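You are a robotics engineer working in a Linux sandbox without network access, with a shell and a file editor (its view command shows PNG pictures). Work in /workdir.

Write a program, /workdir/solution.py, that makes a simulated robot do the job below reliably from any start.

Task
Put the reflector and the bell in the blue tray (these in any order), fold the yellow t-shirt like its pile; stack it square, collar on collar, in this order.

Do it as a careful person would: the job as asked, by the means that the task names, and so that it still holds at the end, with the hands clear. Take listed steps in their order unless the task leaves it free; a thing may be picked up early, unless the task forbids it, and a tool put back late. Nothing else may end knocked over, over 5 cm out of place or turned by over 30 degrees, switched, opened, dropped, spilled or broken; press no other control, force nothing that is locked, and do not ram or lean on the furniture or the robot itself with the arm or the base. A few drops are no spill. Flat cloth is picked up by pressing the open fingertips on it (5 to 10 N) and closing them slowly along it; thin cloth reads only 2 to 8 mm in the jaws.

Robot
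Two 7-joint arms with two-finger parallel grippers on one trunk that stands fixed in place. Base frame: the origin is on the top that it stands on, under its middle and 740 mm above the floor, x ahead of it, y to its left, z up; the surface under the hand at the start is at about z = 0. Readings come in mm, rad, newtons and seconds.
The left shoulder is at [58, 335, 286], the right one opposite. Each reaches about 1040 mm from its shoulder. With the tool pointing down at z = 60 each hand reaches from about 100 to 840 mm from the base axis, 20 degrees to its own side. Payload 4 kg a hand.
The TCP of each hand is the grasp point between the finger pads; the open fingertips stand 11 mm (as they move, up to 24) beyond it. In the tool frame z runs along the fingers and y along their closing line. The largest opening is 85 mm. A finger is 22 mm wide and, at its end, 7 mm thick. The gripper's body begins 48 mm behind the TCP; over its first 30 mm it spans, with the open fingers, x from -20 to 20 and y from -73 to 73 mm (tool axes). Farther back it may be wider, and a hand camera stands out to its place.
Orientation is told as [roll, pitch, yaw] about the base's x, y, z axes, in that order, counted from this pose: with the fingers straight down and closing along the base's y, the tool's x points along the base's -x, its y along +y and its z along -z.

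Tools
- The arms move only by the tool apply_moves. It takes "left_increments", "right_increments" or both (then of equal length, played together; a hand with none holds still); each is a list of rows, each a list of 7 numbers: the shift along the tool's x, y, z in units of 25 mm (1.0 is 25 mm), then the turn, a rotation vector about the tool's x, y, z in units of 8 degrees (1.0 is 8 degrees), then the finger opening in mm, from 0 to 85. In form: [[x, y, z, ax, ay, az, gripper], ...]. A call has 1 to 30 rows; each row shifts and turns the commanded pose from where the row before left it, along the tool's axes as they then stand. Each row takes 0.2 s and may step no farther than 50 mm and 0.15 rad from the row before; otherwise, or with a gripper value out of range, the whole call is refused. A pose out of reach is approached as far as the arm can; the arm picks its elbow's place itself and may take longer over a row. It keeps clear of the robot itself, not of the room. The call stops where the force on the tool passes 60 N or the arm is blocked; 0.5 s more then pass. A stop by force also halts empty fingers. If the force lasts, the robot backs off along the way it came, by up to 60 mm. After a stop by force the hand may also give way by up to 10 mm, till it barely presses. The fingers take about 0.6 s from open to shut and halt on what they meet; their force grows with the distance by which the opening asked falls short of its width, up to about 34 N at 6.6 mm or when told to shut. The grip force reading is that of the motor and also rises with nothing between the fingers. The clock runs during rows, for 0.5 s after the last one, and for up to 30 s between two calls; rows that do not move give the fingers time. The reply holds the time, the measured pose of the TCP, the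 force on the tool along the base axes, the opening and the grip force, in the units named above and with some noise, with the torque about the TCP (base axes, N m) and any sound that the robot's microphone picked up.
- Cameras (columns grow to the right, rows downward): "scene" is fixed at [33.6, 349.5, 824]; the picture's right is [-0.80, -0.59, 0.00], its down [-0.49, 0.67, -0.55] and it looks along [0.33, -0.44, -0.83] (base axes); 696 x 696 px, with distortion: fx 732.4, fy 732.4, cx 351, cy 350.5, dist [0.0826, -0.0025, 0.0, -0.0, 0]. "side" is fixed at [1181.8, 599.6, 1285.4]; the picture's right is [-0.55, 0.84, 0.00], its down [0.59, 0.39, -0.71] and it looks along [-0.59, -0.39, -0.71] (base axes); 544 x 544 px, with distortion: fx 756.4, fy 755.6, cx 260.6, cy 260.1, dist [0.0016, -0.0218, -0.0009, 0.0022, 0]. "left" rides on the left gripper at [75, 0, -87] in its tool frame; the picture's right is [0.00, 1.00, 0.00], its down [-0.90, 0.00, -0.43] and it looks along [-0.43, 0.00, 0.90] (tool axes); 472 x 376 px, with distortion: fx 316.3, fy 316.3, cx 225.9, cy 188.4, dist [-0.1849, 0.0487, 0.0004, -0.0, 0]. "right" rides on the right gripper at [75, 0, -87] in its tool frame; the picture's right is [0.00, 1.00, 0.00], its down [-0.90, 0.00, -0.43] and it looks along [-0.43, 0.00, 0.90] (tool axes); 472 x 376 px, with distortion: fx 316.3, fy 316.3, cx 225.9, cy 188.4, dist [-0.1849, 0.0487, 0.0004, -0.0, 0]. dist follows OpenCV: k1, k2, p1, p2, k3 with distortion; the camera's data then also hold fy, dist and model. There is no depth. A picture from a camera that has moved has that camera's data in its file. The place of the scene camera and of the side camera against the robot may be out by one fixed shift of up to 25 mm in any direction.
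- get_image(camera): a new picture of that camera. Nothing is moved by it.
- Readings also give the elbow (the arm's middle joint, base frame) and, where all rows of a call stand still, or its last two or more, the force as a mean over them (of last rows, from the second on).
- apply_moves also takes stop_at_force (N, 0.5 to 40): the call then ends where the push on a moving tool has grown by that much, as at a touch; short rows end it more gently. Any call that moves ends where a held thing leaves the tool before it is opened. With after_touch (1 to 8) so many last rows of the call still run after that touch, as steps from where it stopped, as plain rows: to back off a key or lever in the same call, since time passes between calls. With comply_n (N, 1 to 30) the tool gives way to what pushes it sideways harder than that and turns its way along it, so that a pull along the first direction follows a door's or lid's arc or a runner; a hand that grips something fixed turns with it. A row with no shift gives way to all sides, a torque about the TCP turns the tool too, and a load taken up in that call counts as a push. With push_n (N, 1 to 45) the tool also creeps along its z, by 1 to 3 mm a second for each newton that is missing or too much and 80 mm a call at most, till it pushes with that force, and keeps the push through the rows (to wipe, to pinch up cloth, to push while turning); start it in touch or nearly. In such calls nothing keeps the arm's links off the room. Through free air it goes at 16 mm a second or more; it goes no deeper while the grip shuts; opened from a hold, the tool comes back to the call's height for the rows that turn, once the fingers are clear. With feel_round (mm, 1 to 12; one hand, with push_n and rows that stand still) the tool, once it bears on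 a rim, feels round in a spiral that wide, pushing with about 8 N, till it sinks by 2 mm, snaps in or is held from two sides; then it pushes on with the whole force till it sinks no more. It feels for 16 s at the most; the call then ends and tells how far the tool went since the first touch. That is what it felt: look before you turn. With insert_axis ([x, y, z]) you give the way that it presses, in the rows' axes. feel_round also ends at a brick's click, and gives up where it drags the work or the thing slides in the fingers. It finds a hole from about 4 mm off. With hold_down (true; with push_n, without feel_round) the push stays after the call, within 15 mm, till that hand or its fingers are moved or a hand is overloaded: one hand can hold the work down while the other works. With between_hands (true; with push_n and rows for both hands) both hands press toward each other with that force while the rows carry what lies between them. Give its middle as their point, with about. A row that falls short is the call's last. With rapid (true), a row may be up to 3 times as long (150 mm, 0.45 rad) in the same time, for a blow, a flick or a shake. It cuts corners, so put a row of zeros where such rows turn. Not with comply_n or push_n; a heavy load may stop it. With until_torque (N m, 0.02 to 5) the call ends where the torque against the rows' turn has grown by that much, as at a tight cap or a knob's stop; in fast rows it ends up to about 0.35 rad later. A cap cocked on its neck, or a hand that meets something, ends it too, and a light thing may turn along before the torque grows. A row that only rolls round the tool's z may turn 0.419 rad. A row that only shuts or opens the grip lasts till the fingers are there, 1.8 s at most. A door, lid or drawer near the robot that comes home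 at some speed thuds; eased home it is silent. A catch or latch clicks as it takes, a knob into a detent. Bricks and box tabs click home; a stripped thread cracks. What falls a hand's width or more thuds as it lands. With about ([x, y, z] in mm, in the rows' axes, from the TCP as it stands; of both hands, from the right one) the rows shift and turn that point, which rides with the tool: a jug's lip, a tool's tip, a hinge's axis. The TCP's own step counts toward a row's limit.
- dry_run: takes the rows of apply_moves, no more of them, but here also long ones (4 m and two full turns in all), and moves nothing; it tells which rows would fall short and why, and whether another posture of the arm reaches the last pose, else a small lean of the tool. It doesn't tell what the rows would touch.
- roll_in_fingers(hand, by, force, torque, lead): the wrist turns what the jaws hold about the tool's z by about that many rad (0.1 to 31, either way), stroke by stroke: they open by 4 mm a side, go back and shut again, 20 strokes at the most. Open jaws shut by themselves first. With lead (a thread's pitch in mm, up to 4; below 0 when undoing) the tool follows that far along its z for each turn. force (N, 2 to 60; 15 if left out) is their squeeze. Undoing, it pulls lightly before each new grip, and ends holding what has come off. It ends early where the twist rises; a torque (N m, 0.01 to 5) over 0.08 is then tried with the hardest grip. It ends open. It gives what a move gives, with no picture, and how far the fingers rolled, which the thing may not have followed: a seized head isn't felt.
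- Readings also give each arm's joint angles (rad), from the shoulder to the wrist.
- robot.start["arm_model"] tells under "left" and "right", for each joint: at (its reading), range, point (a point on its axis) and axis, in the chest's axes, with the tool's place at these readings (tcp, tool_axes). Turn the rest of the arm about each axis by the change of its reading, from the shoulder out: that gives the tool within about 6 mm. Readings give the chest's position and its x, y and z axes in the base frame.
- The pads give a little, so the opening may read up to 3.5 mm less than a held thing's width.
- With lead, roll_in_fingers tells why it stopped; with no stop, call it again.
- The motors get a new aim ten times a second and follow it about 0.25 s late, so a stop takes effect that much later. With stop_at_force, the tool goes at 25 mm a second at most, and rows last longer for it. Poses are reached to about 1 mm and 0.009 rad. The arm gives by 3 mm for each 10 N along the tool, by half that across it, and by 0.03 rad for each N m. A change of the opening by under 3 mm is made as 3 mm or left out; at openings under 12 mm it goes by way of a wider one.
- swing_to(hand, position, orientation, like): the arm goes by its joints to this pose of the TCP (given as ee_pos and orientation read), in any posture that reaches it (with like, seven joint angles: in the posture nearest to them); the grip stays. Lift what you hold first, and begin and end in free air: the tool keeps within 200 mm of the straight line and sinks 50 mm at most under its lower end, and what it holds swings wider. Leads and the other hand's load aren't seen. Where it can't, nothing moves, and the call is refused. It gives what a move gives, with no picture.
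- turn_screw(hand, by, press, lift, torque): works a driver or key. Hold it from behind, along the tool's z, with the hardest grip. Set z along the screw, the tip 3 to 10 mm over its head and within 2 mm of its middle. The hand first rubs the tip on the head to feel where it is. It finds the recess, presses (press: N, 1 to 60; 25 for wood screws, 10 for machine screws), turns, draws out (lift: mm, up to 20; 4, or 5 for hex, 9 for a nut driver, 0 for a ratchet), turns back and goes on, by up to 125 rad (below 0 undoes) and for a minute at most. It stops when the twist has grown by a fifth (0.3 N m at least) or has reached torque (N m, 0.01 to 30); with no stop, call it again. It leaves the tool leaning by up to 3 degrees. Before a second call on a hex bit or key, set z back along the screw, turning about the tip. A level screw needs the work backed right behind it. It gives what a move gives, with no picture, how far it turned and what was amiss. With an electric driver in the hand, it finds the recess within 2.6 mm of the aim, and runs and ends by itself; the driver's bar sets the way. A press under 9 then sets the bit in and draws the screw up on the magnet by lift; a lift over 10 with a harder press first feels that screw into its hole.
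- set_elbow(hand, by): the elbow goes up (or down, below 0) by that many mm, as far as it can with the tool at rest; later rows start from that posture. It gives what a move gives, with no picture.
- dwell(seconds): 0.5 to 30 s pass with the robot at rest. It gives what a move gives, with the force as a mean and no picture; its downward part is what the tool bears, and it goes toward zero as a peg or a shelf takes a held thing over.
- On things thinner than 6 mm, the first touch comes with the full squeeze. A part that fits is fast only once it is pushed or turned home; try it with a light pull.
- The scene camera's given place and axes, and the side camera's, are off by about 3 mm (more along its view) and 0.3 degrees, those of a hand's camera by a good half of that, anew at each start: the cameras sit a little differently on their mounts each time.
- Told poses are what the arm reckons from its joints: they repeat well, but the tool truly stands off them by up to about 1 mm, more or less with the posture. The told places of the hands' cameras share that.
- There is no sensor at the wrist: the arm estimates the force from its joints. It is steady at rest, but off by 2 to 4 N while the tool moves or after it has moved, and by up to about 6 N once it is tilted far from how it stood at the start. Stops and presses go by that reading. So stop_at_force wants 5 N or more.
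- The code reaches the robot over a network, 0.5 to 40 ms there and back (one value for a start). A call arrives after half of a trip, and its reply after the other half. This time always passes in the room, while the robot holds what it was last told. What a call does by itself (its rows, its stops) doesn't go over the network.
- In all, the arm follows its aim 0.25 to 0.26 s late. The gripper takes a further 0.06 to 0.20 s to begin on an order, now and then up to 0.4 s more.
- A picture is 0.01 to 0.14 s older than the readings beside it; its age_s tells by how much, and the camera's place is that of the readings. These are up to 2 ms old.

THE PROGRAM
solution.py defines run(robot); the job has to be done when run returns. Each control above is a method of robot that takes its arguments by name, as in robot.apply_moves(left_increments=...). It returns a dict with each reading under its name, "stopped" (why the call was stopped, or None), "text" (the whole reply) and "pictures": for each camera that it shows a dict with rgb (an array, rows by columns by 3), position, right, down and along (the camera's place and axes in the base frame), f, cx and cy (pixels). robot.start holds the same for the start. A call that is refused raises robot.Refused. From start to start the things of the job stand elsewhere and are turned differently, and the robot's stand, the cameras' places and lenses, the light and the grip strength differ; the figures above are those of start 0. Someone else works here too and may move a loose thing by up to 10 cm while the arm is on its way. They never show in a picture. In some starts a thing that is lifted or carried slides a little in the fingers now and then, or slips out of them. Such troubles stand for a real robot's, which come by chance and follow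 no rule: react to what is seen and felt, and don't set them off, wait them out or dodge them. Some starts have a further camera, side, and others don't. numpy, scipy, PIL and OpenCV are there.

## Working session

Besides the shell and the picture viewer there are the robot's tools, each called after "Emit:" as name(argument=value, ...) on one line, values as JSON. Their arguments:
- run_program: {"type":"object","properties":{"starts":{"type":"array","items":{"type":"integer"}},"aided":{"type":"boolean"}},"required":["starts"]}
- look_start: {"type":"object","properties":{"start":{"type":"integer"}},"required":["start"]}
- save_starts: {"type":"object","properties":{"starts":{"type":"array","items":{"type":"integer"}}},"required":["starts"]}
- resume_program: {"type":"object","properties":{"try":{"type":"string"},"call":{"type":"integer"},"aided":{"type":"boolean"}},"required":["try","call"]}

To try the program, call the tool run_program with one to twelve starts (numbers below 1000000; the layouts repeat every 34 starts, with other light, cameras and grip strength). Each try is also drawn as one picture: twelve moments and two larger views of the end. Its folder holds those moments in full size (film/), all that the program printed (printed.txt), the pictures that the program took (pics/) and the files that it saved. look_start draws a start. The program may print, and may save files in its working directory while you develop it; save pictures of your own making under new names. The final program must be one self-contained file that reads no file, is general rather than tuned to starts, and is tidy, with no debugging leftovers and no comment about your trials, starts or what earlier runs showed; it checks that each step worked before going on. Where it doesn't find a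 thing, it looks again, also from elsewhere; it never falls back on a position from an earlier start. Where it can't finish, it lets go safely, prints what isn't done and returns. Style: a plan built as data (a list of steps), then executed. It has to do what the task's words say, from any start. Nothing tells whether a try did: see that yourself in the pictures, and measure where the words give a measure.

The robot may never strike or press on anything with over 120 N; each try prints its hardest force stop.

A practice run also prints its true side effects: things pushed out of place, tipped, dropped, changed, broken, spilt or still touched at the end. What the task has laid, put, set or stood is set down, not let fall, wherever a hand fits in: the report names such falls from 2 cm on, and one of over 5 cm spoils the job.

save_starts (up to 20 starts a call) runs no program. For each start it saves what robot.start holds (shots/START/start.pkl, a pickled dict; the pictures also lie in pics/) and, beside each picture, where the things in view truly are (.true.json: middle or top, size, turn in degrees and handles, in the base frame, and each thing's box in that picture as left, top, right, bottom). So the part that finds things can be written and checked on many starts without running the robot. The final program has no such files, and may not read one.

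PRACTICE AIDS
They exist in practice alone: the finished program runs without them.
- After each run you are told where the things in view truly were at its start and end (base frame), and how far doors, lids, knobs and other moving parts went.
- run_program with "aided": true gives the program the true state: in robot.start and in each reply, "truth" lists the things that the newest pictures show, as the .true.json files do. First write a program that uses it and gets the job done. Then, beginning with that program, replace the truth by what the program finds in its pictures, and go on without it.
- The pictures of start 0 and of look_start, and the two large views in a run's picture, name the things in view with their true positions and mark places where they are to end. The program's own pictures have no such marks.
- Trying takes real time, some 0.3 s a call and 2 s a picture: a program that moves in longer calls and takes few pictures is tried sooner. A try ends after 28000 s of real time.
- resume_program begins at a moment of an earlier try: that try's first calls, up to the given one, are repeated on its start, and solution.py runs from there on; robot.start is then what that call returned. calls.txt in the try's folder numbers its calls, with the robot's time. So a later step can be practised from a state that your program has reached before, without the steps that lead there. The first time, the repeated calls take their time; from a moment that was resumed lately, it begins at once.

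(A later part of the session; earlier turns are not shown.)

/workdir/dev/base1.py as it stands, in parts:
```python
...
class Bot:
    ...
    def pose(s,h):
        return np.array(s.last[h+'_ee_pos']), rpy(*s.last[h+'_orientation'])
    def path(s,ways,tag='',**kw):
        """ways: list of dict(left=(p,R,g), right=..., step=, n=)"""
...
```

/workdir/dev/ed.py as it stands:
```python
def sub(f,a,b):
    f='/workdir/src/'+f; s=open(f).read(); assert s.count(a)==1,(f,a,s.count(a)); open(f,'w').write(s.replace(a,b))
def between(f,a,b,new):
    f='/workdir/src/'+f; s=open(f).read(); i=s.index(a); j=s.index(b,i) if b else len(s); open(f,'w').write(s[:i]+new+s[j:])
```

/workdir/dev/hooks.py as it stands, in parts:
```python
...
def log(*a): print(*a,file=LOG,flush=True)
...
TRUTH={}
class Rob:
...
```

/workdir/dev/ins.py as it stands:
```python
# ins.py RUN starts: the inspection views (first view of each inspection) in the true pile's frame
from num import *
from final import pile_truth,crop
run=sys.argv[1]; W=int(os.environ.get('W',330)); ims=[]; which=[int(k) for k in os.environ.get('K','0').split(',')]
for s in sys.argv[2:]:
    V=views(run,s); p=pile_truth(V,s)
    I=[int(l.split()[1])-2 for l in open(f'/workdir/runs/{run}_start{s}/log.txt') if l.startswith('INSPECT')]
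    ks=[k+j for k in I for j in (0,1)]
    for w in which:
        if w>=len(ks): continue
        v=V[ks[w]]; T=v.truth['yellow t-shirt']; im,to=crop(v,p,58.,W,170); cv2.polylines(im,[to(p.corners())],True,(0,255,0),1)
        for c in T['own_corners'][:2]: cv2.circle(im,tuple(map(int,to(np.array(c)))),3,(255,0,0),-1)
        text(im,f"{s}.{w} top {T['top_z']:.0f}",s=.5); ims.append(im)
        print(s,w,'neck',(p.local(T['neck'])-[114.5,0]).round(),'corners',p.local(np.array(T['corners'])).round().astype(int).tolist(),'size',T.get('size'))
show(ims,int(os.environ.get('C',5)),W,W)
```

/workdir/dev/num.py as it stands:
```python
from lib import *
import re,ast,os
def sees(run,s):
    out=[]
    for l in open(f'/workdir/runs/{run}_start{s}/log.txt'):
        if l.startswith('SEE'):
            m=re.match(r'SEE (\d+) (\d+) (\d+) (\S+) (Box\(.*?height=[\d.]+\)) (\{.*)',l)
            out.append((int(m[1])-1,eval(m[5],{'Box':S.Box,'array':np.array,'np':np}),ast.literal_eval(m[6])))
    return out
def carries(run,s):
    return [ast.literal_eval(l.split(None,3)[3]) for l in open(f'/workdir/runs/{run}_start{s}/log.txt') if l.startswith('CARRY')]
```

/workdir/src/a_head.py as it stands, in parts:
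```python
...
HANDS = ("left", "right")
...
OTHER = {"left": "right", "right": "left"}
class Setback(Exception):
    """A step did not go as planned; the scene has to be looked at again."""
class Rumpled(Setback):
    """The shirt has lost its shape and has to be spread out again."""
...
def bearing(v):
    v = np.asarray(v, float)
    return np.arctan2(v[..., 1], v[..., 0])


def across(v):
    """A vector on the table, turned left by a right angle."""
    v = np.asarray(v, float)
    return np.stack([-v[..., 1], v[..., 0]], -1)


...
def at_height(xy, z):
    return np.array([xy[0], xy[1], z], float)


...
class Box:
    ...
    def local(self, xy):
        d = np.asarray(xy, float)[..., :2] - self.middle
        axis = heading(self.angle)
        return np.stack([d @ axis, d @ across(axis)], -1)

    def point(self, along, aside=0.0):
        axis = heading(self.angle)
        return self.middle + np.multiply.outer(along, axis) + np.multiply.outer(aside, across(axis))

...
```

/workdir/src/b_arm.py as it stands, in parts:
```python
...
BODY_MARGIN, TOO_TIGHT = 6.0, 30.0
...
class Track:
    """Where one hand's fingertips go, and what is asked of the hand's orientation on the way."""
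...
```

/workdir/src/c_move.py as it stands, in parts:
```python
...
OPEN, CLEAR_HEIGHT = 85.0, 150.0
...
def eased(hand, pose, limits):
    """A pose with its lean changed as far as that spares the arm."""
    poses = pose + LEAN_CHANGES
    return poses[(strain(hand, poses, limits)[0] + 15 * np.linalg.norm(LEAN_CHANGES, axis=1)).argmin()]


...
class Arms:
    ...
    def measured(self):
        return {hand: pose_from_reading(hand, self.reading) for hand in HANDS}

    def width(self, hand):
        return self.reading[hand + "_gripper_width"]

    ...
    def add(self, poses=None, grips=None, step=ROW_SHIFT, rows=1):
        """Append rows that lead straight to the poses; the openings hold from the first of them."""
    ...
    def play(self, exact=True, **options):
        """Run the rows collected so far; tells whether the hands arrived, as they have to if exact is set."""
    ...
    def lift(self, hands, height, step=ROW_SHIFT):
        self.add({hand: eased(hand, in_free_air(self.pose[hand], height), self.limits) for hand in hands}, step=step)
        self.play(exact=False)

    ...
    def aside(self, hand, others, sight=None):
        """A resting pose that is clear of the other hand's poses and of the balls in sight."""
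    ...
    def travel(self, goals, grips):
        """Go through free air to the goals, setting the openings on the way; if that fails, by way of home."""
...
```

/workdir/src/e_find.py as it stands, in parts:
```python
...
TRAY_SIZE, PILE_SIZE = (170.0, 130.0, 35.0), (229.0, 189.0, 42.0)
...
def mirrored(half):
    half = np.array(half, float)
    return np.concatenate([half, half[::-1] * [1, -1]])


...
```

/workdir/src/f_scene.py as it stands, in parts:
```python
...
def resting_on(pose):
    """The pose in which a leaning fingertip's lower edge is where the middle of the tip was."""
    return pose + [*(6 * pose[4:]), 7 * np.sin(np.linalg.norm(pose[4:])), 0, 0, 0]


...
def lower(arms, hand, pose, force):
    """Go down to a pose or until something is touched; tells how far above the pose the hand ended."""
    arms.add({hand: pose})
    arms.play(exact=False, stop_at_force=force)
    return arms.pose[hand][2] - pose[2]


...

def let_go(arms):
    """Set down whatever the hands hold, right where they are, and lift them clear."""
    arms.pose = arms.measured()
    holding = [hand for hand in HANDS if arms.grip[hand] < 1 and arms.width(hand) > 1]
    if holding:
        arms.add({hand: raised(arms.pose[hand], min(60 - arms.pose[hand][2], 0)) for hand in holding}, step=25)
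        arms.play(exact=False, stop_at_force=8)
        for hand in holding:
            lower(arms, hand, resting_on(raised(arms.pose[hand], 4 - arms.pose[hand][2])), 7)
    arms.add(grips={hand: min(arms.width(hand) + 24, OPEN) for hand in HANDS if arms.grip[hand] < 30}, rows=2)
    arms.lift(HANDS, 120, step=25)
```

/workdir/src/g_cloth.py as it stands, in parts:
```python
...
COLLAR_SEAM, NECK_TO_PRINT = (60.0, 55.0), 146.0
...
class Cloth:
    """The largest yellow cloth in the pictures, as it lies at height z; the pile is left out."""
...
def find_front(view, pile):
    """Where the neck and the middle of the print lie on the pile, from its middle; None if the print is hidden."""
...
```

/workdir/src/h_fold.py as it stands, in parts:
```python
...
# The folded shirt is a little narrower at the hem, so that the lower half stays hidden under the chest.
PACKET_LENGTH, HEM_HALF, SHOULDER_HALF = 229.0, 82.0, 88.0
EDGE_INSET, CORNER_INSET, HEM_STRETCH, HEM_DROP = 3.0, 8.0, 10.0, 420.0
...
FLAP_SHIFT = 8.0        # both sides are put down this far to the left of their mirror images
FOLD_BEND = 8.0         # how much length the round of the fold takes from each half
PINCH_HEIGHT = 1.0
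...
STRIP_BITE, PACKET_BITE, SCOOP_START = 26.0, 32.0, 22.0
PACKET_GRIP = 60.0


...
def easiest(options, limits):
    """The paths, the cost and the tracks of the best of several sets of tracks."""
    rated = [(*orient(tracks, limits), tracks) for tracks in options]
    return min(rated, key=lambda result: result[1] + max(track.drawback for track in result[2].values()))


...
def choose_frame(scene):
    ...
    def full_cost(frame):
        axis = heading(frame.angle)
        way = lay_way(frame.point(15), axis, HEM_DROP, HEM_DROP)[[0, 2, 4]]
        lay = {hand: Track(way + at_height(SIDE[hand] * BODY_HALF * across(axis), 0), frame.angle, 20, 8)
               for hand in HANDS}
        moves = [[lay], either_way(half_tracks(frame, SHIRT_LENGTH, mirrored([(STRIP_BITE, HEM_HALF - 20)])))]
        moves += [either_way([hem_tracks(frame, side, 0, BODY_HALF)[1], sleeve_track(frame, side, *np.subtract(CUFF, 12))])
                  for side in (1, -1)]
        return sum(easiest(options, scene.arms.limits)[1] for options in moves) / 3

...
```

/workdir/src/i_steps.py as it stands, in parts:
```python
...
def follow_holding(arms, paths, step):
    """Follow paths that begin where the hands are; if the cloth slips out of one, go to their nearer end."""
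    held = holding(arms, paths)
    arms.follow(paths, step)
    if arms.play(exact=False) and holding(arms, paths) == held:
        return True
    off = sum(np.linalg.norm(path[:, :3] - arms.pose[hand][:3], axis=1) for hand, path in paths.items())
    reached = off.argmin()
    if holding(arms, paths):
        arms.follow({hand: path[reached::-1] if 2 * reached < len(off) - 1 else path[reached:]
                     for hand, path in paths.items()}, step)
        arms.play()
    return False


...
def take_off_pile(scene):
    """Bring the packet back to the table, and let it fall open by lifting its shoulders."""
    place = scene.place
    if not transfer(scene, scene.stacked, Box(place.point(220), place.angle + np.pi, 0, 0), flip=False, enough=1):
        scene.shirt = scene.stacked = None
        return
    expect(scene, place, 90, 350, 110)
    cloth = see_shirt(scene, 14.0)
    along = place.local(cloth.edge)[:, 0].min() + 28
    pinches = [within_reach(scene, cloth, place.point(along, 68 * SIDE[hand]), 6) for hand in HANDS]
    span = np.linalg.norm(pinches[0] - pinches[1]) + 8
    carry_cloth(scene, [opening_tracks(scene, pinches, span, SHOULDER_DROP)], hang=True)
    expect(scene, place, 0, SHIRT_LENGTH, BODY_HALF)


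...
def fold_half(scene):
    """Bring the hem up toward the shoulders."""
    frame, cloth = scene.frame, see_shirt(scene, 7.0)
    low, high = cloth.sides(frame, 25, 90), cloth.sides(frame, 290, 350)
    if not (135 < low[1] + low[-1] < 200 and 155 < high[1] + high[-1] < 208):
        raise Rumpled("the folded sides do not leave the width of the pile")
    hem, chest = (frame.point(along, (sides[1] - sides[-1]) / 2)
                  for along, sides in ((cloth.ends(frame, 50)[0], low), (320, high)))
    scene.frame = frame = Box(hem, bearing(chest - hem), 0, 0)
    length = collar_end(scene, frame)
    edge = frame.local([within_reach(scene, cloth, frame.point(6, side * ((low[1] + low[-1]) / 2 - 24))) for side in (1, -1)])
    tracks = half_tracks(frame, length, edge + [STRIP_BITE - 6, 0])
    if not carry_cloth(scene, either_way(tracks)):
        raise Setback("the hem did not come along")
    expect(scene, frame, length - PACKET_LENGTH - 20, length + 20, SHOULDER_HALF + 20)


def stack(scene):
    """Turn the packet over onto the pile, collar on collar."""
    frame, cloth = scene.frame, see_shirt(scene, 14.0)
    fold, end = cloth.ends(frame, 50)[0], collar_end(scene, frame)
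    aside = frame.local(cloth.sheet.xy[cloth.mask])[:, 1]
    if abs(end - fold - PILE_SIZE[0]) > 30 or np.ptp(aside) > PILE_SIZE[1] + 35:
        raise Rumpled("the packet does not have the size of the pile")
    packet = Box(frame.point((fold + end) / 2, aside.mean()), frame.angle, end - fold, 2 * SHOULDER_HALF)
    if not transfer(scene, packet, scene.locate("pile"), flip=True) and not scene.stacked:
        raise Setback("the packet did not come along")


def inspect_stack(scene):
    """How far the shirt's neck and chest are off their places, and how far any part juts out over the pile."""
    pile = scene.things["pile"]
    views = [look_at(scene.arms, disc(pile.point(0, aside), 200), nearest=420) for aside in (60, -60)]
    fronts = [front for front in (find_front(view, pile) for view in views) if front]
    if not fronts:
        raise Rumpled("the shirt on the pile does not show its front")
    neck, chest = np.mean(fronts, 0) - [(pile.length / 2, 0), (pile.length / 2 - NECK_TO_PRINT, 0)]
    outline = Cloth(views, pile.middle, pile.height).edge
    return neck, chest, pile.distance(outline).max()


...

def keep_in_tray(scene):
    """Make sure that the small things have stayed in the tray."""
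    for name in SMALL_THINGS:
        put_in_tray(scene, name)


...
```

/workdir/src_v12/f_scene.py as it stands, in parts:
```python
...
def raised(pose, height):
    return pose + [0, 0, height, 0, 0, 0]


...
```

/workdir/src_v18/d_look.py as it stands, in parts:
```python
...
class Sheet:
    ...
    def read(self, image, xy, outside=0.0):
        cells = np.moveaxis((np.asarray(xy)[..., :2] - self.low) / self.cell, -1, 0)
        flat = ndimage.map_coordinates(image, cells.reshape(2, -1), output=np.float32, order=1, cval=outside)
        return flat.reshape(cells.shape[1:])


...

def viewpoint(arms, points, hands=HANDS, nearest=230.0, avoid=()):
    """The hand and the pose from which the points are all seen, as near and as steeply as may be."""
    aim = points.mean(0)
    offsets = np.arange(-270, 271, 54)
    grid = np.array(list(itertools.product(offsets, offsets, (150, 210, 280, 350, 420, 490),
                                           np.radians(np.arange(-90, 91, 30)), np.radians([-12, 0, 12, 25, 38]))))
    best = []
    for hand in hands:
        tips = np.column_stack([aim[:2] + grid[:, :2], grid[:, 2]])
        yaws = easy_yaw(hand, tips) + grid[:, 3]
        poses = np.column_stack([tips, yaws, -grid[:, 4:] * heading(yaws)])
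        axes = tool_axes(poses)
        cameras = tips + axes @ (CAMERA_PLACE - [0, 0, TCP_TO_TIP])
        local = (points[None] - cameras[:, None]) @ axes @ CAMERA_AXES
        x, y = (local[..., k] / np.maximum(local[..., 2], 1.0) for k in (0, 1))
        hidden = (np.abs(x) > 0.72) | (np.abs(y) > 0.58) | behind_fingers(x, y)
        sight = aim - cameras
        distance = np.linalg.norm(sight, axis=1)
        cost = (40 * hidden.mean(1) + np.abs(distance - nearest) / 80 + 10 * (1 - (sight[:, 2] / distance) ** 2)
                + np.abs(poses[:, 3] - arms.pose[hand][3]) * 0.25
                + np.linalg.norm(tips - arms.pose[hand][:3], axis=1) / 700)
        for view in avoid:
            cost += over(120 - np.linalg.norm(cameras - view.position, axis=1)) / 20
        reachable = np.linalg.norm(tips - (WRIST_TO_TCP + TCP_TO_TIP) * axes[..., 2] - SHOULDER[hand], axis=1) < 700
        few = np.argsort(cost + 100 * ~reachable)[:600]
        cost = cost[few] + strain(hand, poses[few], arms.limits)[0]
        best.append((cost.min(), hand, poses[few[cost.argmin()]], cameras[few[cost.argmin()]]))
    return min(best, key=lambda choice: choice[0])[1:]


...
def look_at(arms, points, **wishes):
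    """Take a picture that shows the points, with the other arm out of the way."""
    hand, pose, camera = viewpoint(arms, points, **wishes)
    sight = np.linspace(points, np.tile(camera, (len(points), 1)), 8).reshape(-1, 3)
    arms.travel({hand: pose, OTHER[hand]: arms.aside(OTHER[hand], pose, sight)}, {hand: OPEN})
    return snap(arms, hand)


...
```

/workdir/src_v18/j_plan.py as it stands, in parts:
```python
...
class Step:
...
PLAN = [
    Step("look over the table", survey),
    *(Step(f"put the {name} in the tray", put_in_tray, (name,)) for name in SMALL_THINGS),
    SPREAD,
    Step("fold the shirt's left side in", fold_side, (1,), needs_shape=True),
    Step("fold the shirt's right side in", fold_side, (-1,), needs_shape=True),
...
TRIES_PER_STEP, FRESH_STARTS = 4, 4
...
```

```bash
cd /workdir/dev; cat lib.py | head -60; cat pk.py; cat hf.py; cat replay.py
```

```text
import sys, glob, pickle, types, numpy as np, cv2
sys.path.insert(0,'/workdir/dev')
from mont import mont
S=types.ModuleType('sol'); sys.modules['sol']=S
for f in sorted(glob.glob('/workdir/src/*.py')): exec(compile(open(f).read(),f,'exec'),S.__dict__)
def views(run,s):
    out=[]
    for f in sorted(glob.glob(f'/workdir/runs/{run}_start{s}/v*.pkl')):
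        v=S.View.__new__(S.View); v.__dict__.update(pickle.load(open(f,'rb'))); out.append(v)
    return out
def show(ims,cols,w,h=None): mont([np.ascontiguousarray(i[...,::-1]) for i in ims],'/workdir/view/m.jpg',cols,w,h)
def px(sheet,xy): 
    c=(np.asarray(xy)[...,:2]-sheet.low)/sheet.cell; return np.round(c[...,::-1]).astype(np.int32)
def poly(im,sheet,xy,col=(0,255,0),closed=True,th=1): cv2.polylines(im,[px(sheet,xy)],closed,col,th)
def dot(im,sheet,xy,col=(255,0,0),r=3): cv2.circle(im,tuple(map(int,px(sheet,xy))),r,col,-1)
def text(im,t,at=(5,20),s=.6): cv2.putText(im,str(t),at,0,s,(0,255,0),2 if s>.5 else 1)
def geo(L):
    g=pickle.load(open('/workdir/dev/geo.pkl','rb'))[L]
    sc=types.SimpleNamespace(table=S.Box(**g['table']),fixed=[S.Box(**b) for b in g['fixed']],things={k:S.Box(**g[k]) for k in ('tray','pile')},cuffs=g['cuffs'],heap=g['heap'])
    sc.arms=types.SimpleNamespace(limits=S.Limits(sc.fixed+list(sc.things.values()))); return sc
def draw(sc,L=''):
    sh=S.Sheet((-200,-900),(1000,900),5.); im=np.zeros(sh.shape+(3,),np.uint8)
    cv2.fillPoly(im,[px(sh,sc.table.corners())],(110,75,50))
    for b in sc.fixed: poly(im,sh,b.corners(),(255,255,255))
    cv2.fillPoly(im,[px(sh,sc.things['tray'].corners())],(0,60,200)); cv2.fillPoly(im,[px(sh,sc.things['pile'].corners())],(200,170,0))
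    dot(im,sh,sc.things['pile'].point(100),(0,0,0))
    for c in ((0,0),(60,330),(60,-330)): dot(im,sh,c,(200,200,200),10)
    poly(im,sh,sc.cuffs,(255,0,255),False); text(im,L); return im,sh
# pk.py RUN starts: strip and packet before the transfer, in the frame
from num import *
run=sys.argv[1]; W=int(os.environ.get('W',300)); ims=[]
for s in sys.argv[2:]:
    V=views(run,s); L=open(f'/workdir/runs/{run}_start{s}/log.txt').read().split('\n')
    i=next(k for k,l in enumerate(L) if l.startswith('STEP stack')); n=sum(l.startswith('SEE') for l in L[:i]); E=sees(run,s)
    fr=E[n][1]
    for k,_,T in E[n-1:n+1]:
        v=V[k]; a=np.linspace(470,-20,W*49//30); b=np.linspace(150,-150,W)
        P=np.dstack([fr.point(a[:,None]+0*b[None],b[None]+0*a[:,None]),np.full((len(a),W),10. if k==E[n-1][0] else 20.)])
        im=cv2.remap(v.rgb,v.pixels(P).astype(np.float32),None,cv2.INTER_CUBIC)
        to=lambda p:(int((150-fr.local(p)[1])*W/300),int((470-fr.local(p)[0])*W/300))
        for j,p in enumerate(T['own_corners']+[T['neck']]): cv2.circle(im,to(np.array(p)),3,[(255,0,0),(0,0,255),(255,255,255),(0,0,0),(0,255,0)][j],-1)
        text(im,f"{s} top {T['top_z']:.0f}",s=.5); ims.append(im)
    print(s,[fr.local(np.array(p)).round().tolist()+[p[2]] for p in T['own_corners']+[T['neck']]])
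show(ims,int(os.environ.get("C",6)),W,W*49//30)
# hf.py RUN starts: half fold calibration
from num import *
run=sys.argv[1]
for s in sys.argv[2:]:
    V=views(run,s); L=open(f'/workdir/runs/{run}_start{s}/log.txt').read().split('\n'); E=sees(run,s)
    try: i=next(k for k,l in enumerate(L) if l.startswith('STEP fold the shirt in half')); j=next(k for k,l in enumerate(L) if l.startswith('STEP stack'))
    except StopIteration: continue
    c=next(l for l in L[i:] if l.startswith('CARRY ')); C=ast.literal_eval(c.split(None,3)[3]); st=pickle.load(open(f'/workdir/runs/{run}_start{s}/state{int(c.split()[1]):03d}.pkl','rb'))
    fr=S.Box(**st['frame']); tb=S.Box(**st['table']); n0=sum(l.startswith('SEE') for l in L[:i])-1; n=sum(l.startswith('SEE') for l in L[:j])
    edge=next(a for a in range(100,900) if tb.distance(fr.point(a))>0)
    T0,T=E[n0][2],E[n][2]; c0=S.Cloth([V[E[n0][0]]],np.array(T0['centre'][:2]),7.); c1=S.Cloth([V[E[n][0]]],np.array(T['centre'][:2]),14.)
    st_=[fr.local(np.array(q[:2]))[0] for q in C.values()]; en=[fr.local(np.array(q[6:8]))[0] for q in C.values()]
    sd=c0.sides(fr,25,90); sh=c0.sides(fr,290,350)
    print(s,'hem x %.0f edge %d'%(fr.middle[0],edge),'neck',round(fr.local(T0['neck'])[0]),T0['neck'][2],'->',round(fr.local(T['neck'])[0]),T['neck'][2],'end0 %.0f'%c0.ends(fr,75)[1],'mirror %.0f'%((np.mean(st_)+np.mean(en))/2),'fold %.0f end %.0f'%(c1.ends(fr,50)[0],c1.ends(fr,75)[1]),'widths %.0f %.0f'%(sd[1]+sd[-1],sh[1]+sh[-1]),'gap',round(float(-np.diff(fr.local(np.array(T0['own_corners'][:2]))[:,1])[0])))
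# flow test: recorded cloth views, kinematic mock arms
from lib import *
import mock, os, time
run,s=sys.argv[1:3]; os.makedirs('/tmp/m_start'+s,exist_ok=True); os.chdir('/tmp/m_start'+s)
V=views(run,s); idx=[int(l.split()[1])-1 for l in open(f'/workdir/runs/{run}_start{s}/log.txt') if l.startswith('SEE')]
M=mock.load_solution(); rob=M.Rob(mock.Mock(int(s),M)); sc=M.Scene(rob); g=geo(int(s)%34)
sc.table=M.Box(**g.table.__dict__); sc.fixed=[M.Box(**b.__dict__) for b in g.fixed]
for k,b in g.things.items(): sc.note(k,M.Box(**b.__dict__))
it=iter(idx+idx[-1:])
def see(scene,z=4.):
    if scene.cloth: return scene.cloth
    v=V[next(it)]; c=M.Cloth([v],np.array(v.truth['yellow t-shirt']['centre'][:2]),z,scene.things['pile']); scene.cloth=c; scene.shirt=c.box
    M.look_at(scene.arms,M.disc(c.box.middle,250),nearest=400); print('\nsee',c.area,round(time.process_time())); return c
M.see_shirt=see; M.Scene.locate=lambda self,n: self.things[n]
sc.arms.go_home()
M.spread_shirt(sc); M.fold_side(sc,1); M.fold_side(sc,-1); M.fold_half(sc); M.stack(sc)
import itertools; last=itertools.cycle(V[-2:]); sn=M.snap; M.snap=lambda *a: next(last)
try: M.square_up(sc)
except M.Setback as e: print(e)
print('time',sc.arms.reading['time'],time.process_time())
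os.system('grep CARRY log.txt | cut -c1-220')
```

```bash
cd /workdir/dev; export OMP_NUM_THREADS=1; K=0,2 C=5 W=330 python3 ins.py 021 340 353 362 376 382 402 413 418 449 461
```

```text
340 0 neck [ 4. -9.] corners [[104, 78], [-92, 88], [-99, -88], [81, -116]] size None
340 2 neck [4. 2.] corners [[102, 88], [-95, 89], [-94, -91], [81, -115]] size None
353 0 neck [-22.  11.] corners [[88, 88], [-96, 80], [-107, -91], [84, -68]] size None
353 2 neck [-13.  -2.] corners [[92, 74], [-91, 77], [-111, -93], [84, -85]] size None
362 0 neck [-1. -6.] corners [[95, 92], [-63, 85], [-91, -80], [105, -94]] size None
362 2 neck [0. 6.] corners [[101, 95], [-66, 86], [-91, -80], [110, -81]] size None
376 0 neck [-12.  -9.] corners [[98, -84], [96, 104], [-87, 93], [-81, -86]] size None
376 2 neck [-6.  5.] corners [[104, -69], [98, 104], [-93, 93], [-76, -84]] size None
382 0 neck [-16.  22.] corners [[97, 103], [-101, 84], [-87, -103], [120, -30]] size None
382 2 neck [-13.  10.] corners [[96, 104], [-100, 85], [-91, -104], [106, -60]] size None
402 0 neck [-8.  7.] corners [[109, -67], [92, 95], [-101, 86], [-76, -84]] size None
402 2 neck [-5. -6.] corners [[113, -79], [90, 90], [-100, 86], [-78, -85]] size None
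413 0 neck [-20.   4.] corners [[105, -121], [75, 92], [-101, 83], [-103, -87]] size None
413 2 neck [-18.  -5.] corners [[103, -120], [58, 104], [-104, 78], [-103, -87]] size None
418 0 neck [-0. -4.] corners [[107, 86], [-96, 78], [-96, -85], [129, -54]] size None
418 2 neck [ 3. 13.] corners [[103, 101], [-100, 79], [-90, -83], [133, -37]] size None
449 0 neck [7. 0.] corners [[120, 71], [-76, 95], [-101, -70], [117, -90]] size None
449 2 neck [ 8. -0.] corners [[123, 70], [-75, 92], [-106, -71], [109, -106]] size None
461 0 neck [-3.  4.] corners [[98, -90], [99, 85], [-97, 76], [-87, -81]] size None
461 2 neck [-1. -9.] corners [[97, -102], [103, 71], [-94, 75], [-89, -83]] size None
```

View /workdir/view/m.jpg

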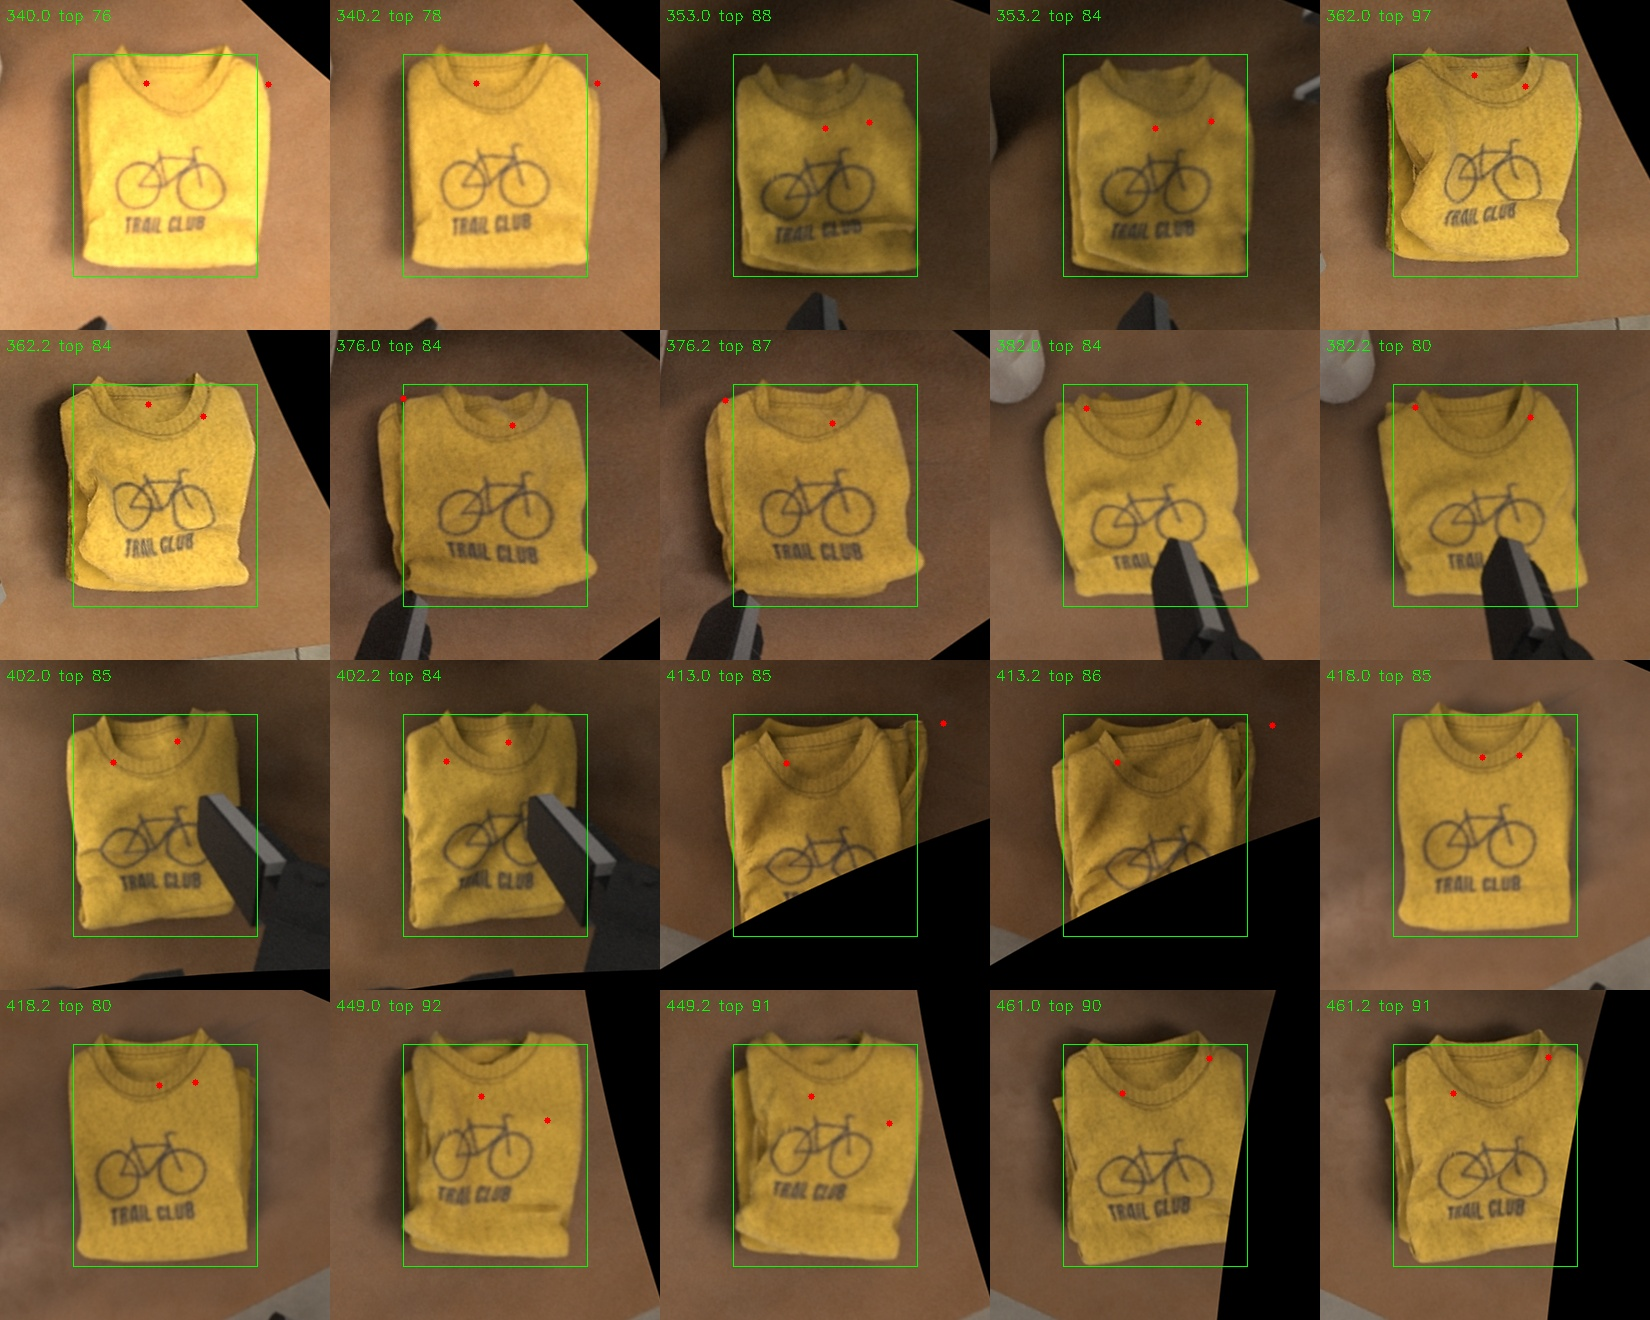

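```bash
cd /workdir/runs; for s in 340 353 362 376 382 402 413 418 434 449 457 461; do if grep -q "not in the fingers\|has moved" 021_start$s/log.txt; then echo == $s; grep -B6 "not in the fingers\|has moved" 021_start$s/log.txt | cut -c1-250; fi; done
```

```text
== 340
31 apply_moves t 71.8 real 2 None [('l', [342.2, -125.6, 172.3], [4.0, 0.2, -0.6], 84.8), ('r', [532.4, -413.7, 264.5], [0.6, 0.9, -2.0], 85.2)] elb 94.0 6.0
VIEW 12 left
33 apply_moves t 74.0 real 3 None [('l', [420.0, 25.7, 172.9], [5.1, -0.3, 1.2], 84.8), ('r', [532.5, -413.6, 264.5], [0.7, 1.0, -1.8], 85.2)] elb 100.0 7.0
VIEW 13 left
35 apply_moves t 77.8 real 6 None [('l', [419.0, -34.7, 111.3], [2.6, 0.1, 2.1], 84.8), ('r', [532.4, -413.7, 264.5], [0.5, 1.0, -2.0], 85.2)] elb 28.0 6.0
VIEW 14 left
SETBACK Setback the bell has moved
== 402
VIEW 13 right
34 apply_moves t 67.1 real 5 None [('l', [511.3, 165.2, 403.6], [-0.3, -1.0, 0.2], 85.2), ('r', [406.0, -621.0, 113.0], [-0.4, -0.1, -0.7], 84.8)] elb 19.0 54.0
VIEW 14 right
36 apply_moves t 68.4 real 2 None [('l', [511.3, 165.2, 403.6], [-0.1, -1.1, 0.1], 85.2), ('r', [406.2, -621.6, 75.1], [0.2, 1.2, -0.4], 70.8)] elb 19.0 56.0
37 apply_moves t 70.8 real 4 None [('l', [511.3, 165.2, 403.6], [-0.2, -1.1, 0.1], 85.2), ('r', [406.1, -621.3, 28.4], [-1.3, 0.3, -0.4], 70.8)] elb 19.0 57.0
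38 apply_moves t 72.3 real 3 None [('l', [511.3, 165.2, 403.6], [-0.3, -1.1, 0.2], 85.2), ('r', [406.1, -621.2, 28.2], [-1.3, 0.2, -0.3], 0.0)] elb 19.0 57.0
SETBACK Setback the bell is not in the fingers
== 418
VIEW 8 left
18 apply_moves t 41.0 real 4 None [('l', [484.4, -166.8, 113.3], [-0.3, 1.0, 0.1], 85.3), ('r', [533.0, -413.2, 404.0], [0.4, 0.6, -0.7], 85.3)] elb 1.0 1.0
VIEW 9 left
20 apply_moves t 42.2 real 2 None [('l', [484.2, -166.4, 75.3], [-1.4, 0.8, 0.1], 64.3), ('r', [533.0, -413.3, 403.9], [0.4, 0.9, -0.8], 85.3)] elb 4.0 1.0
21 apply_moves t 44.7 real 4 None [('l', [484.6, -166.4, 28.7], [-1.3, 0.8, 0.2], 64.3), ('r', [533.0, -413.3, 403.9], [0.4, 0.9, -0.9], 85.3)] elb 3.0 1.0
22 apply_moves t 46.2 real 2 None [('l', [484.6, -166.5, 28.6], [-1.4, 0.9, 0.2], 0.0), ('r', [533.0, -413.3, 403.9], [0.5, 0.7, -0.8], 85.3)] elb 3.0 1.0
SETBACK Setback the reflector is not in the fingers
== 449
VIEW 13 right
34 apply_moves t 72.8 real 9 None [('l', [458.0, -230.1, 114.5], [0.3, 0.8, -0.1], 85.1), ('r', [497.0, -533.5, 263.7], [-0.4, -1.3, -0.3], 85.1)] elb 7.0 29.0
VIEW 14 left
36 apply_moves t 74.0 real 2 None [('l', [458.0, -230.2, 76.5], [0.1, 1.0, -0.2], 71.1), ('r', [497.0, -533.3, 263.7], [-0.3, -1.2, -0.2], 85.1)] elb 6.0 29.0
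37 apply_moves t 76.5 real 3 None [('l', [458.2, -230.6, 29.7], [0.1, 1.3, 1.0], 71.1), ('r', [497.0, -533.4, 263.7], [-0.5, -1.3, -0.2], 85.1)] elb 7.0 29.0
38 apply_moves t 78.0 real 2 None [('l', [458.2, -230.6, 29.6], [0.1, 1.5, 1.0], 0.0), ('r', [497.0, -533.4, 263.7], [-0.4, -1.3, -0.2], 85.1)] elb 7.0 29.0
SETBACK Setback the bell is not in the fingers
== 461
VIEW 8 left
18 apply_moves t 44.7 real 5 None [('l', [440.3, 4.8, 111.9], [-0.4, -1.4, 0.5], 85.1), ('r', [536.9, -288.4, 404.2], [0.6, 0.5, 0.9], 85.1)] elb 40.0 9.0
VIEW 9 left
20 apply_moves t 45.9 real 2 None [('l', [439.7, 4.6, 74.1], [-0.7, -1.2, 1.5], 63.3), ('r', [536.9, -288.3, 404.2], [0.5, 0.4, 1.0], 85.1)] elb 43.0 9.0
21 apply_moves t 48.3 real 3 None [('l', [440.2, 5.0, 26.7], [0.0, -0.7, 1.9], 63.3), ('r', [536.9, -288.4, 404.2], [0.5, 0.4, 0.9], 85.1)] elb 41.0 9.0
22 apply_moves t 49.8 real 2 None [('l', [440.0, 4.7, 27.6], [-0.2, -0.7, 1.3], 0.0), ('r', [536.9, -288.4, 404.2], [0.6, 0.4, 0.9], 85.1)] elb 42.0 9.0
SETBACK Setback the reflector is not in the fingers
```

```bash
cd /workdir/dev; cat num.py; cat final.py | head -40
```

```text
from lib import *
import re,ast,os
def sees(run,s):
    out=[]
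    for l in open(f'/workdir/runs/{run}_start{s}/log.txt'):
        if l.startswith('SEE'):
            m=re.match(r'SEE (\d+) (\d+) (\d+) (\S+) (Box\(.*?height=[\d.]+\)) (\{.*)',l)
            out.append((int(m[1])-1,eval(m[5],{'Box':S.Box,'array':np.array,'np':np}),ast.literal_eval(m[6])))
    return out
def carries(run,s):
    return [ast.literal_eval(l.split(None,3)[3]) for l in open(f'/workdir/runs/{run}_start{s}/log.txt') if l.startswith('CARRY')]
# final.py TRY[:k]... : last top view, in the true pile's frame
from lib import *
import os
def pile_truth(V,s):
    T=([pickle.load(open('/workdir/dev/piles.pkl','rb')).get(int(s)%34)]+[v.truth['folded yellow t-shirt'] for v in V if 'folded yellow t-shirt' in v.truth])[-1]
    return S.Box(np.array(T['centre'][:2]),np.radians(T['yaw']+90),229.,189.,42.)
def crop(v,p,z,W,R=175):
    g=np.linspace(-R,R,W); P=np.dstack([p.point(-g[:,None]+0*g[None],-g[None]+0*g[:,None]),np.full((W,W),z)])
    im=cv2.remap(v.rgb,v.pixels(P).astype(np.float32),None,cv2.INTER_CUBIC)
    to=lambda xy:np.round((R-p.local(xy)[...,::-1])*W/(2*R)).astype(np.int32)
    return im,to
if __name__=='__main__':
    ims=[]; W=int(os.environ.get('W',380))
    for a in sys.argv[1:]:
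        a,_,k=a.partition(':'); run,s=a.split('_start'); V=views(run,s); p=pile_truth(V,s)
        top=[i for i,v in enumerate(V) if -S.unit(np.r_[p.middle,50]-v.position)[2]>.8]; k=int(k) if k else top[-1]; v=V[k]; T=v.truth['yellow t-shirt']
        im,to=crop(v,p,58.,W); cv2.polylines(im,[to(p.corners())],True,(0,255,0),1)
        for c in T['corners']: cv2.circle(im,tuple(map(int,to(np.array(c)))),3,(255,0,0),-1)
        text(im,f"{run}_{s} top {T['top_z']:.0f} z {T['centre'][2]:.0f}",s=.5); ims.append(im)
        print(a,'centre',p.local(T['centre']).round(),'neck',p.local(T['neck']).round(),'corners',p.local(np.array(T['corners'])).round().astype(int).tolist(),'top',T['top_z'],T['lies_open'])
    show(ims,int(os.environ.get('C',4)),W,W)
```

```bash
cd /workdir/runs; for d in 01[6-9]_* 020_*; do [ -f $d/log.txt ] && python3 - $d <<'P'
import sys
L=open(sys.argv[1]+'/log.txt').read().split('\n'); o=[]
for l in L:
    if l.startswith('STEP'): o.append(' '+{'look':'L','put':'T','spread':'Sp','fold':'F','stack':'St','have':'Sq','check':'C','take':'H'}[l.split()[1]])
    elif l.startswith('CARRIED'): o.append('.' if 'True' in l else 'x')
    elif l.startswith('SETBACK'): o.append('!['+' '.join(l.split()[2:])[-22:]+']')
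print(sys.argv[1],''.join(o))
P
done
```

```text
016_start172 .
017_start204 ![g beside the reflector]......
017_start212 ......
017_start215 ..x![ed early: out of reach]
017_start217 ..![ free way for the arms]![ed early: out of reach]![ed early: out of reach]
017_start226 ....![ free way for the arms]..
017_start230 ...x.....
017_start239 ......
017_start240 ......
017_start244 ......
017_start257 ......
017_start258 ..![ free way for the arms]![ free way for the arms]![ free way for the arms]
017_start270 ......
018_start272  L T T Sp.. F. F. F. St. Sq..![lie square on the pile] Sp...x...... F. F. F. St. Sq..![lie square on the pile]
018_start279  L T T Sp.. F. F. F. St. Sq..![lie square on the pile] Sp...x...... F. F. F. St. Sq..![lie square on the pile]
018_start280  L T T Sp.. F. F. F. St. Sq..![lie square on the pile] Sp..x....x.. F. F. F. St. Sq..![lie square on the pile]
018_start285  L T T![ is not in the fingers] Sp.. Fx. F. F. St. Sq.![ shirt is out of reach].![ shirt is out of reach]![ shirt is out of reach]![ shirt is out of reach] Sp..x...... F. F. F. St. Sq![ shirt is out of reach]![ shirt is out of reach]![ shirt is out of reach]![ shirt is out of reach]
018_start298  L T T Sp.. F![ed early: out of reach]. F. F. St![row can; nothing moved]![ shirt is not in sight]![ shirt is not in sight]![ shirt is not in sight] Sp![ shirt is not in sight]![ shirt is not in sight]![ shirt is not in sight]![ shirt is not in sight]
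018_start304  L T T Sp.. F. F. F. St. Sq..![lie square on the pile] Sp..![ed early: out of reach]...... F. F. F. St. Sq..![lie square on the pile]
018_start308  L T T Sp.. F. F. F. St. Sq..![lie square on the pile] Sp...x.. Fx. F. F. St. Sq..![lie square on the pile]
018_start312  L T T![ is not in the fingers] Sp..![ free way for the arms]..........![ free way for the arms]...........![hirt does not lie flat]....![ free way for the arms]
018_start317  L T T Sp..![ free way for the arms]..![ free way for the arms]..x![ free way for the arms]x..![ free way for the arms]
018_start323  L T T Sp.. F. F. F. St. Sq..![lie square on the pile] Sp.x.........![hirt does not lie flat].![ free way for the arms]x.. F. F. F. St. Sq.. C H
018_start326  L T T![ is not in the fingers] Sp.. F. F. F. St. Sq..![lie square on the pile] Sp.......![ free way for the arms]... F. F. F![ free way for the arms]![ free way for the arms]![ed early: out of reach]![ed early: out of reach]
018_start328  L T T Sp.. F. F. F. St. Sq..![lie square on the pile] Sp.x![ed early: out of reach]![ shirt is not in sight]![ shirt is not in sight]![ shirt is not in sight]
```

```bash
cd /workdir; rm -rf src_v12 src_v13; cp -r src src_v21; cd dev; cat > /tmp/e1.py <<'P'
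import sys; sys.path.insert(0,'/workdir/dev')
from ed import *
sub('h_fold.py','229.0, 82.0, 88.0','229.0, 75.0, 88.0')
sub('h_fold.py','FOLD_BEND = 8.0         # how much length the round of the fold takes from each half','FOLD_BEND = 26.0        # how far the fold ends up beyond the line in which the hem is mirrored')
sub('h_fold.py','mirrored([(STRIP_BITE, HEM_HALF - 20)])','mirrored([(STRIP_BITE, STRIP_GRIP)])')
sub('h_fold.py','PACKET_GRIP = 60.0\n','STRIP_GRIP, PACKET_GRIP = 57.0, 60.0    # how far from the middle the hands take them\n')
sub('i_steps.py','135 < low[1]','125 < low[1]')
sub('i_steps.py','frame.point(6, side * ((low[1] + low[-1]) / 2 - 24))','frame.point(6, side * STRIP_GRIP)')
# looking
sub('d_look.py','''def viewpoint(arms, points, hands=HANDS, nearest=230.0, avoid=()):
    """The hand and the pose from which the points are all seen, as near and as steeply as may be."""
    aim = points.mean(0)
''','''def viewpoint(arms, points, hands=HANDS, nearest=230.0, avoid=(), aim=None):
    """The hand and the pose from which the points are all seen, as near and as steeply above the aim as may be."""
    aim = points.mean(0) if aim is None else aim
''')
# setting down
between('f_scene.py','def let_go(arms):',None,'''def set_down(arms):
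    """Lower whatever the hands hold, right where they are, until it bears on something."""
    arms.pose = arms.measured()
    hands = [hand for hand in HANDS if arms.grip[hand] < 1 and arms.width(hand) > 1]
    if hands:
        arms.add({hand: raised(arms.pose[hand], min(60 - arms.pose[hand][2], 0)) for hand in hands}, step=25)
        arms.play(exact=False, stop_at_force=8)
    for hand in hands:
        lower(arms, hand, resting_on(raised(arms.pose[hand], 4 - arms.pose[hand][2])), 7)


def let_go(arms):
    """Set down whatever the hands hold, open them and lift them clear."""
    set_down(arms)
    arms.add(grips={hand: min(arms.width(hand) + 24, OPEN) for hand in HANDS if arms.grip[hand] < 30}, rows=2)
    arms.lift(HANDS, 120, step=25)
''')
sub('i_steps.py','''                     for hand, path in paths.items()}, step)
        arms.play()
    return False''','''                     for hand, path in paths.items()}, step)
        if not arms.play(exact=False):
            set_down(arms)
    return False''')
sub('i_steps.py','''flip=False, enough=1):
        scene.shirt = scene.stacked = None
        return
''','''flip=False, enough=1):
        raise Setback("the shirt did not come off the pile")
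''')
sub('i_steps.py','''    if abs(end - fold - PILE_SIZE[0]) > 30 or np.ptp(aside) > PILE_SIZE[1] + 35:''','''    if abs(end - fold - PILE_SIZE[0]) > 40 or np.ptp(aside) > PILE_SIZE[1] + 35:''')
between('i_steps.py','def inspect_stack(scene):','def keep_in_tray','''def stroke(scene, place, shift, opening, turn=0.0):
    """Press the open fingertips lightly on the stack and draw them a little way; the upper layers go along."""
    arms, pile = scene.arms, scene.things["pile"]
    points = np.array([at_height(pile.point(*xy), pile.height + 6) for xy in (place, np.add(place, shift))])
    track = Track(points, pile.angle + bearing(across(shift)), 30, 1e3, np.array([0, turn]), rolls=0.0)
    paths, cost, _ = easiest([{hand: track} for hand in HANDS], arms.limits)
    (hand, (start, end)), = paths.items()
    if cost > TOO_TIGHT:
        return
    arms.travel({hand: eased(hand, raised(start, 85), arms.limits), OTHER[hand]: arms.aside(OTHER[hand], paths[hand])},
                {hand: opening})
    arms.add({hand: raised(start, 40)})
    arms.play()
    height = lower(arms, hand, start, 5)
    arms.add({hand: arms.pose[hand]}, rows=3)
    arms.add({hand: raised(end, height)}, step=6)
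    arms.play(exact=False, push_n=4)
    arms.lift([hand], CLEAR_HEIGHT, step=25)


def inspect_stack(scene):
    """How far the shirt's neck and chest are off their places, and how far it juts out over the pile's edges."""
    pile, views = scene.things["pile"], []
    half = np.array([pile.length, pile.width]) / 2
    patch = pile.point(*np.transpose(list(itertools.product(np.linspace(-1.25, 1.25, 6), repeat=2)) * half))
    for sign in (1, -1):
        views.append(look_at(scene.arms, np.column_stack([patch, np.full(len(patch), pile.height)]), nearest=380,
                             aim=at_height(pile.point(*(sign * half)), pile.height)))
    fronts = [front for front in (find_front(view, pile) for view in views) if front]
    if not fronts:
        raise Rumpled("the shirt on the pile does not show its front")
    neck, chest = np.mean(fronts, 0) - [(half[0], 0), (half[0] - NECK_TO_PRINT, 0)]
    outlines = np.array([pile.local(Cloth([view], pile.middle, pile.height).edge) for view in views], object)
    juts = []
    for axis, sign in itertools.product((0, 1), (1, -1)):
        nearest = np.argmin([abs(sign * pile.local(view.position)[axis] - half[axis]) for view in views])
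        juts.append((sign * outlines[nearest][:, axis]).max() - half[axis])
    return neck, chest, np.array(juts)


def square_up(scene):
    """Smooth the shirt on the pile, and shift its collar until it lies square."""
    for tries_left in (2, 1, 0):
        neck, chest, juts = inspect_stack(scene)
        if abs(neck[1]) < 12 or not tries_left:
            break
        shift = -np.clip(neck[1] / 0.7, -30, 30)
        stroke(scene, (50, 0.7 * neck[1] + 52 * np.sign(shift)), (0, shift), 50.0, shift / 170)
    if abs(neck[1]) > 20 or np.abs(chest).max() > 25 or juts.max() > 22:
        raise Rumpled("the shirt does not lie square on the pile")


''')
sub('i_steps.py','np.array([pile.local(Cloth([view], pile.middle, pile.height).edge) for view in views], object)','[pile.local(Cloth([view], pile.middle, pile.height).edge) for view in views]')
P
python3 /tmp/e1.py
cat > x8.py <<'P'
_see2=see_shirt
def see_shirt(scene,*a,**k): return scene.cloth or _see2(scene,*a,**k)
def shirt(): T=TRUTH.get('yellow t-shirt',{}); return {k:T.get(k) for k in ('neck','own_corners','top_z')}
_inspect=inspect_stack
def inspect_stack(scene):
    r=_inspect(scene)
    log('INSPECT',len(VIEWS),*[np.round(x).tolist() for x in r],shirt(),TRUTH.get('folded yellow t-shirt')); print('| neck,chest,juts',*[np.round(x).tolist() for x in r],'top',shirt()['top_z'],end=' ')
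    return r
_stroke=stroke
def stroke(scene,*a,**k):
    log('STROKE',scene.arms.robot.n,a); _stroke(scene,*a,**k)
_sq=square_up
def square_up(scene):
    inspect_stack(scene)
    moves=[((-96,0),(-16,0),OPEN),((5,0),(16,0),OPEN)]
    if VAR%2: moves=moves[::-1]
    stroke(scene,*moves[0]); inspect_stack(scene); stroke(scene,*moves[1])
    _sq(scene)
for st in PLAN:
    if st.action.__name__=='square_up': st.action=square_up
PLAN[-2:]=PLAN[-1:]
_co=carry_out
def carry_out(scene,step):
    f=step.action
    def g(*a):
        try: return f(*a)
        except Setback as e: print('SETBACK',f.__name__,e); log('SETBACK',type(e).__name__,e); raise
    log('STEP',step.aim); return _co(scene,Step(step.aim,g,step.arguments,step.needs_shape))
_run=run
def run(robot):
    _run(Rob(robot)); log('END',len(VIEWS),TRUTH)
FRESH_STARTS=0; TRIES_PER_STEP=3
P
./build.sh dev/hooks.py dev/x8.py; export OMP_NUM_THREADS=1; time python3 replay.py 021 340 2>&1 | tail -30
```

```text
1831 lines
CARRY 5 1.4 {'left': [237.0, 284.0, 1.0, 131.0, -15.0, 17.0, 247.0, 318.0, 10.0, 93.0, -16.0, 14.0], 'right': [333.0, 87.0, 1.0, -229.0, -10.0, 11.0, 184.0, -36.0, 10.0, -265.0, -15.0, -1.0]}
CARRY 14 0.6 {'left': [460.0, 226.0, 1.0, 80.0, 1.0, 7.0, 203.0, 273.0, 10.0, 78.0, -28.0, 13.0], 'right': [410.0, -64.0, 1.0, -100.0, 0.0, -0.0, 150.0, -26.0, 10.0, -99.0, -16.0, -5.0]}
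CARRY 21 0.5 {'left': [498.0, 299.0, 1.0, 176.0, -0.0, 0.0, 484.0, 71.0, 12.0, 176.0, -0.0, 0.0], 'right': [169.0, 258.0, 1.0, -199.0, -14.0, 5.0, 161.0, 124.0, 12.0, -199.0, -14.0, 5.0]}
CARRY 29 0.3 {'left': [144.0, -43.0, 1.0, 161.0, -7.0, 2.0, 153.0, 95.0, 12.0, 162.0, -2.0, 17.0], 'right': [464.0, -140.0, 1.0, -184.0, -0.0, 0.0, 480.0, 119.0, 12.0, -184.0, -0.0, 0.0]}
CARRY 36 12.5 {'left': [171.0, 160.0, 1.0, 196.0, -34.0, -19.0, 461.0, 145.0, 28.0, 185.0, -31.0, -35.0], 'right': [165.0, 46.0, 1.0, -112.0, 9.0, -3.0, 455.0, 31.0, 28.0, -112.0, -28.0, 11.0]}
CARRY 44 6.4 {'left': [397.0, 154.0, 1.0, 237.0, -9.0, -30.0, 371.0, 493.0, 58.0, 211.0, -33.0, -2.0], 'right': [390.0, 35.0, 1.0, -108.0, 9.0, -3.0, 306.0, 393.0, 58.0, -138.0, -30.0, 33.0]}

see 31460.0 9
[3.0, 3.0] 
see 80848.0 10
[3.0, 3.0] 
see 144080.0 11
[3.0, 3.0] 
see 112784.0 14
[3.0, 3.0] 
see 74396.0 16
[3.0, 3.0] 
see 36696.0 17
[3.0, 3.0] | neck,chest,juts [14.0, 27.0] [11.0, 17.0] [31.0, -10.0, 17.0, 3.0] top 110.0 | neck,chest,juts [14.0, 27.0] [11.0, 17.0] [31.0, -10.0, 17.0, 3.0] top 110.0 | neck,chest,juts [14.0, 27.0] [11.0, 17.0] [31.0, -10.0, 17.0, 3.0] top 110.0 | neck,chest,juts [14.0, 27.0] [11.0, 17.0] [31.0, -10.0, 17.0, 3.0] top 110.0 | neck,chest,juts [14.0, 27.0] [11.0, 17.0] [31.0, -10.0, 17.0, 3.0] top 110.0 the shirt does not lie square on the pile
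time 193.39999999999995 22.373934164
real	0m22.484s
user	0m21.904s
sys	0m0.565s
```

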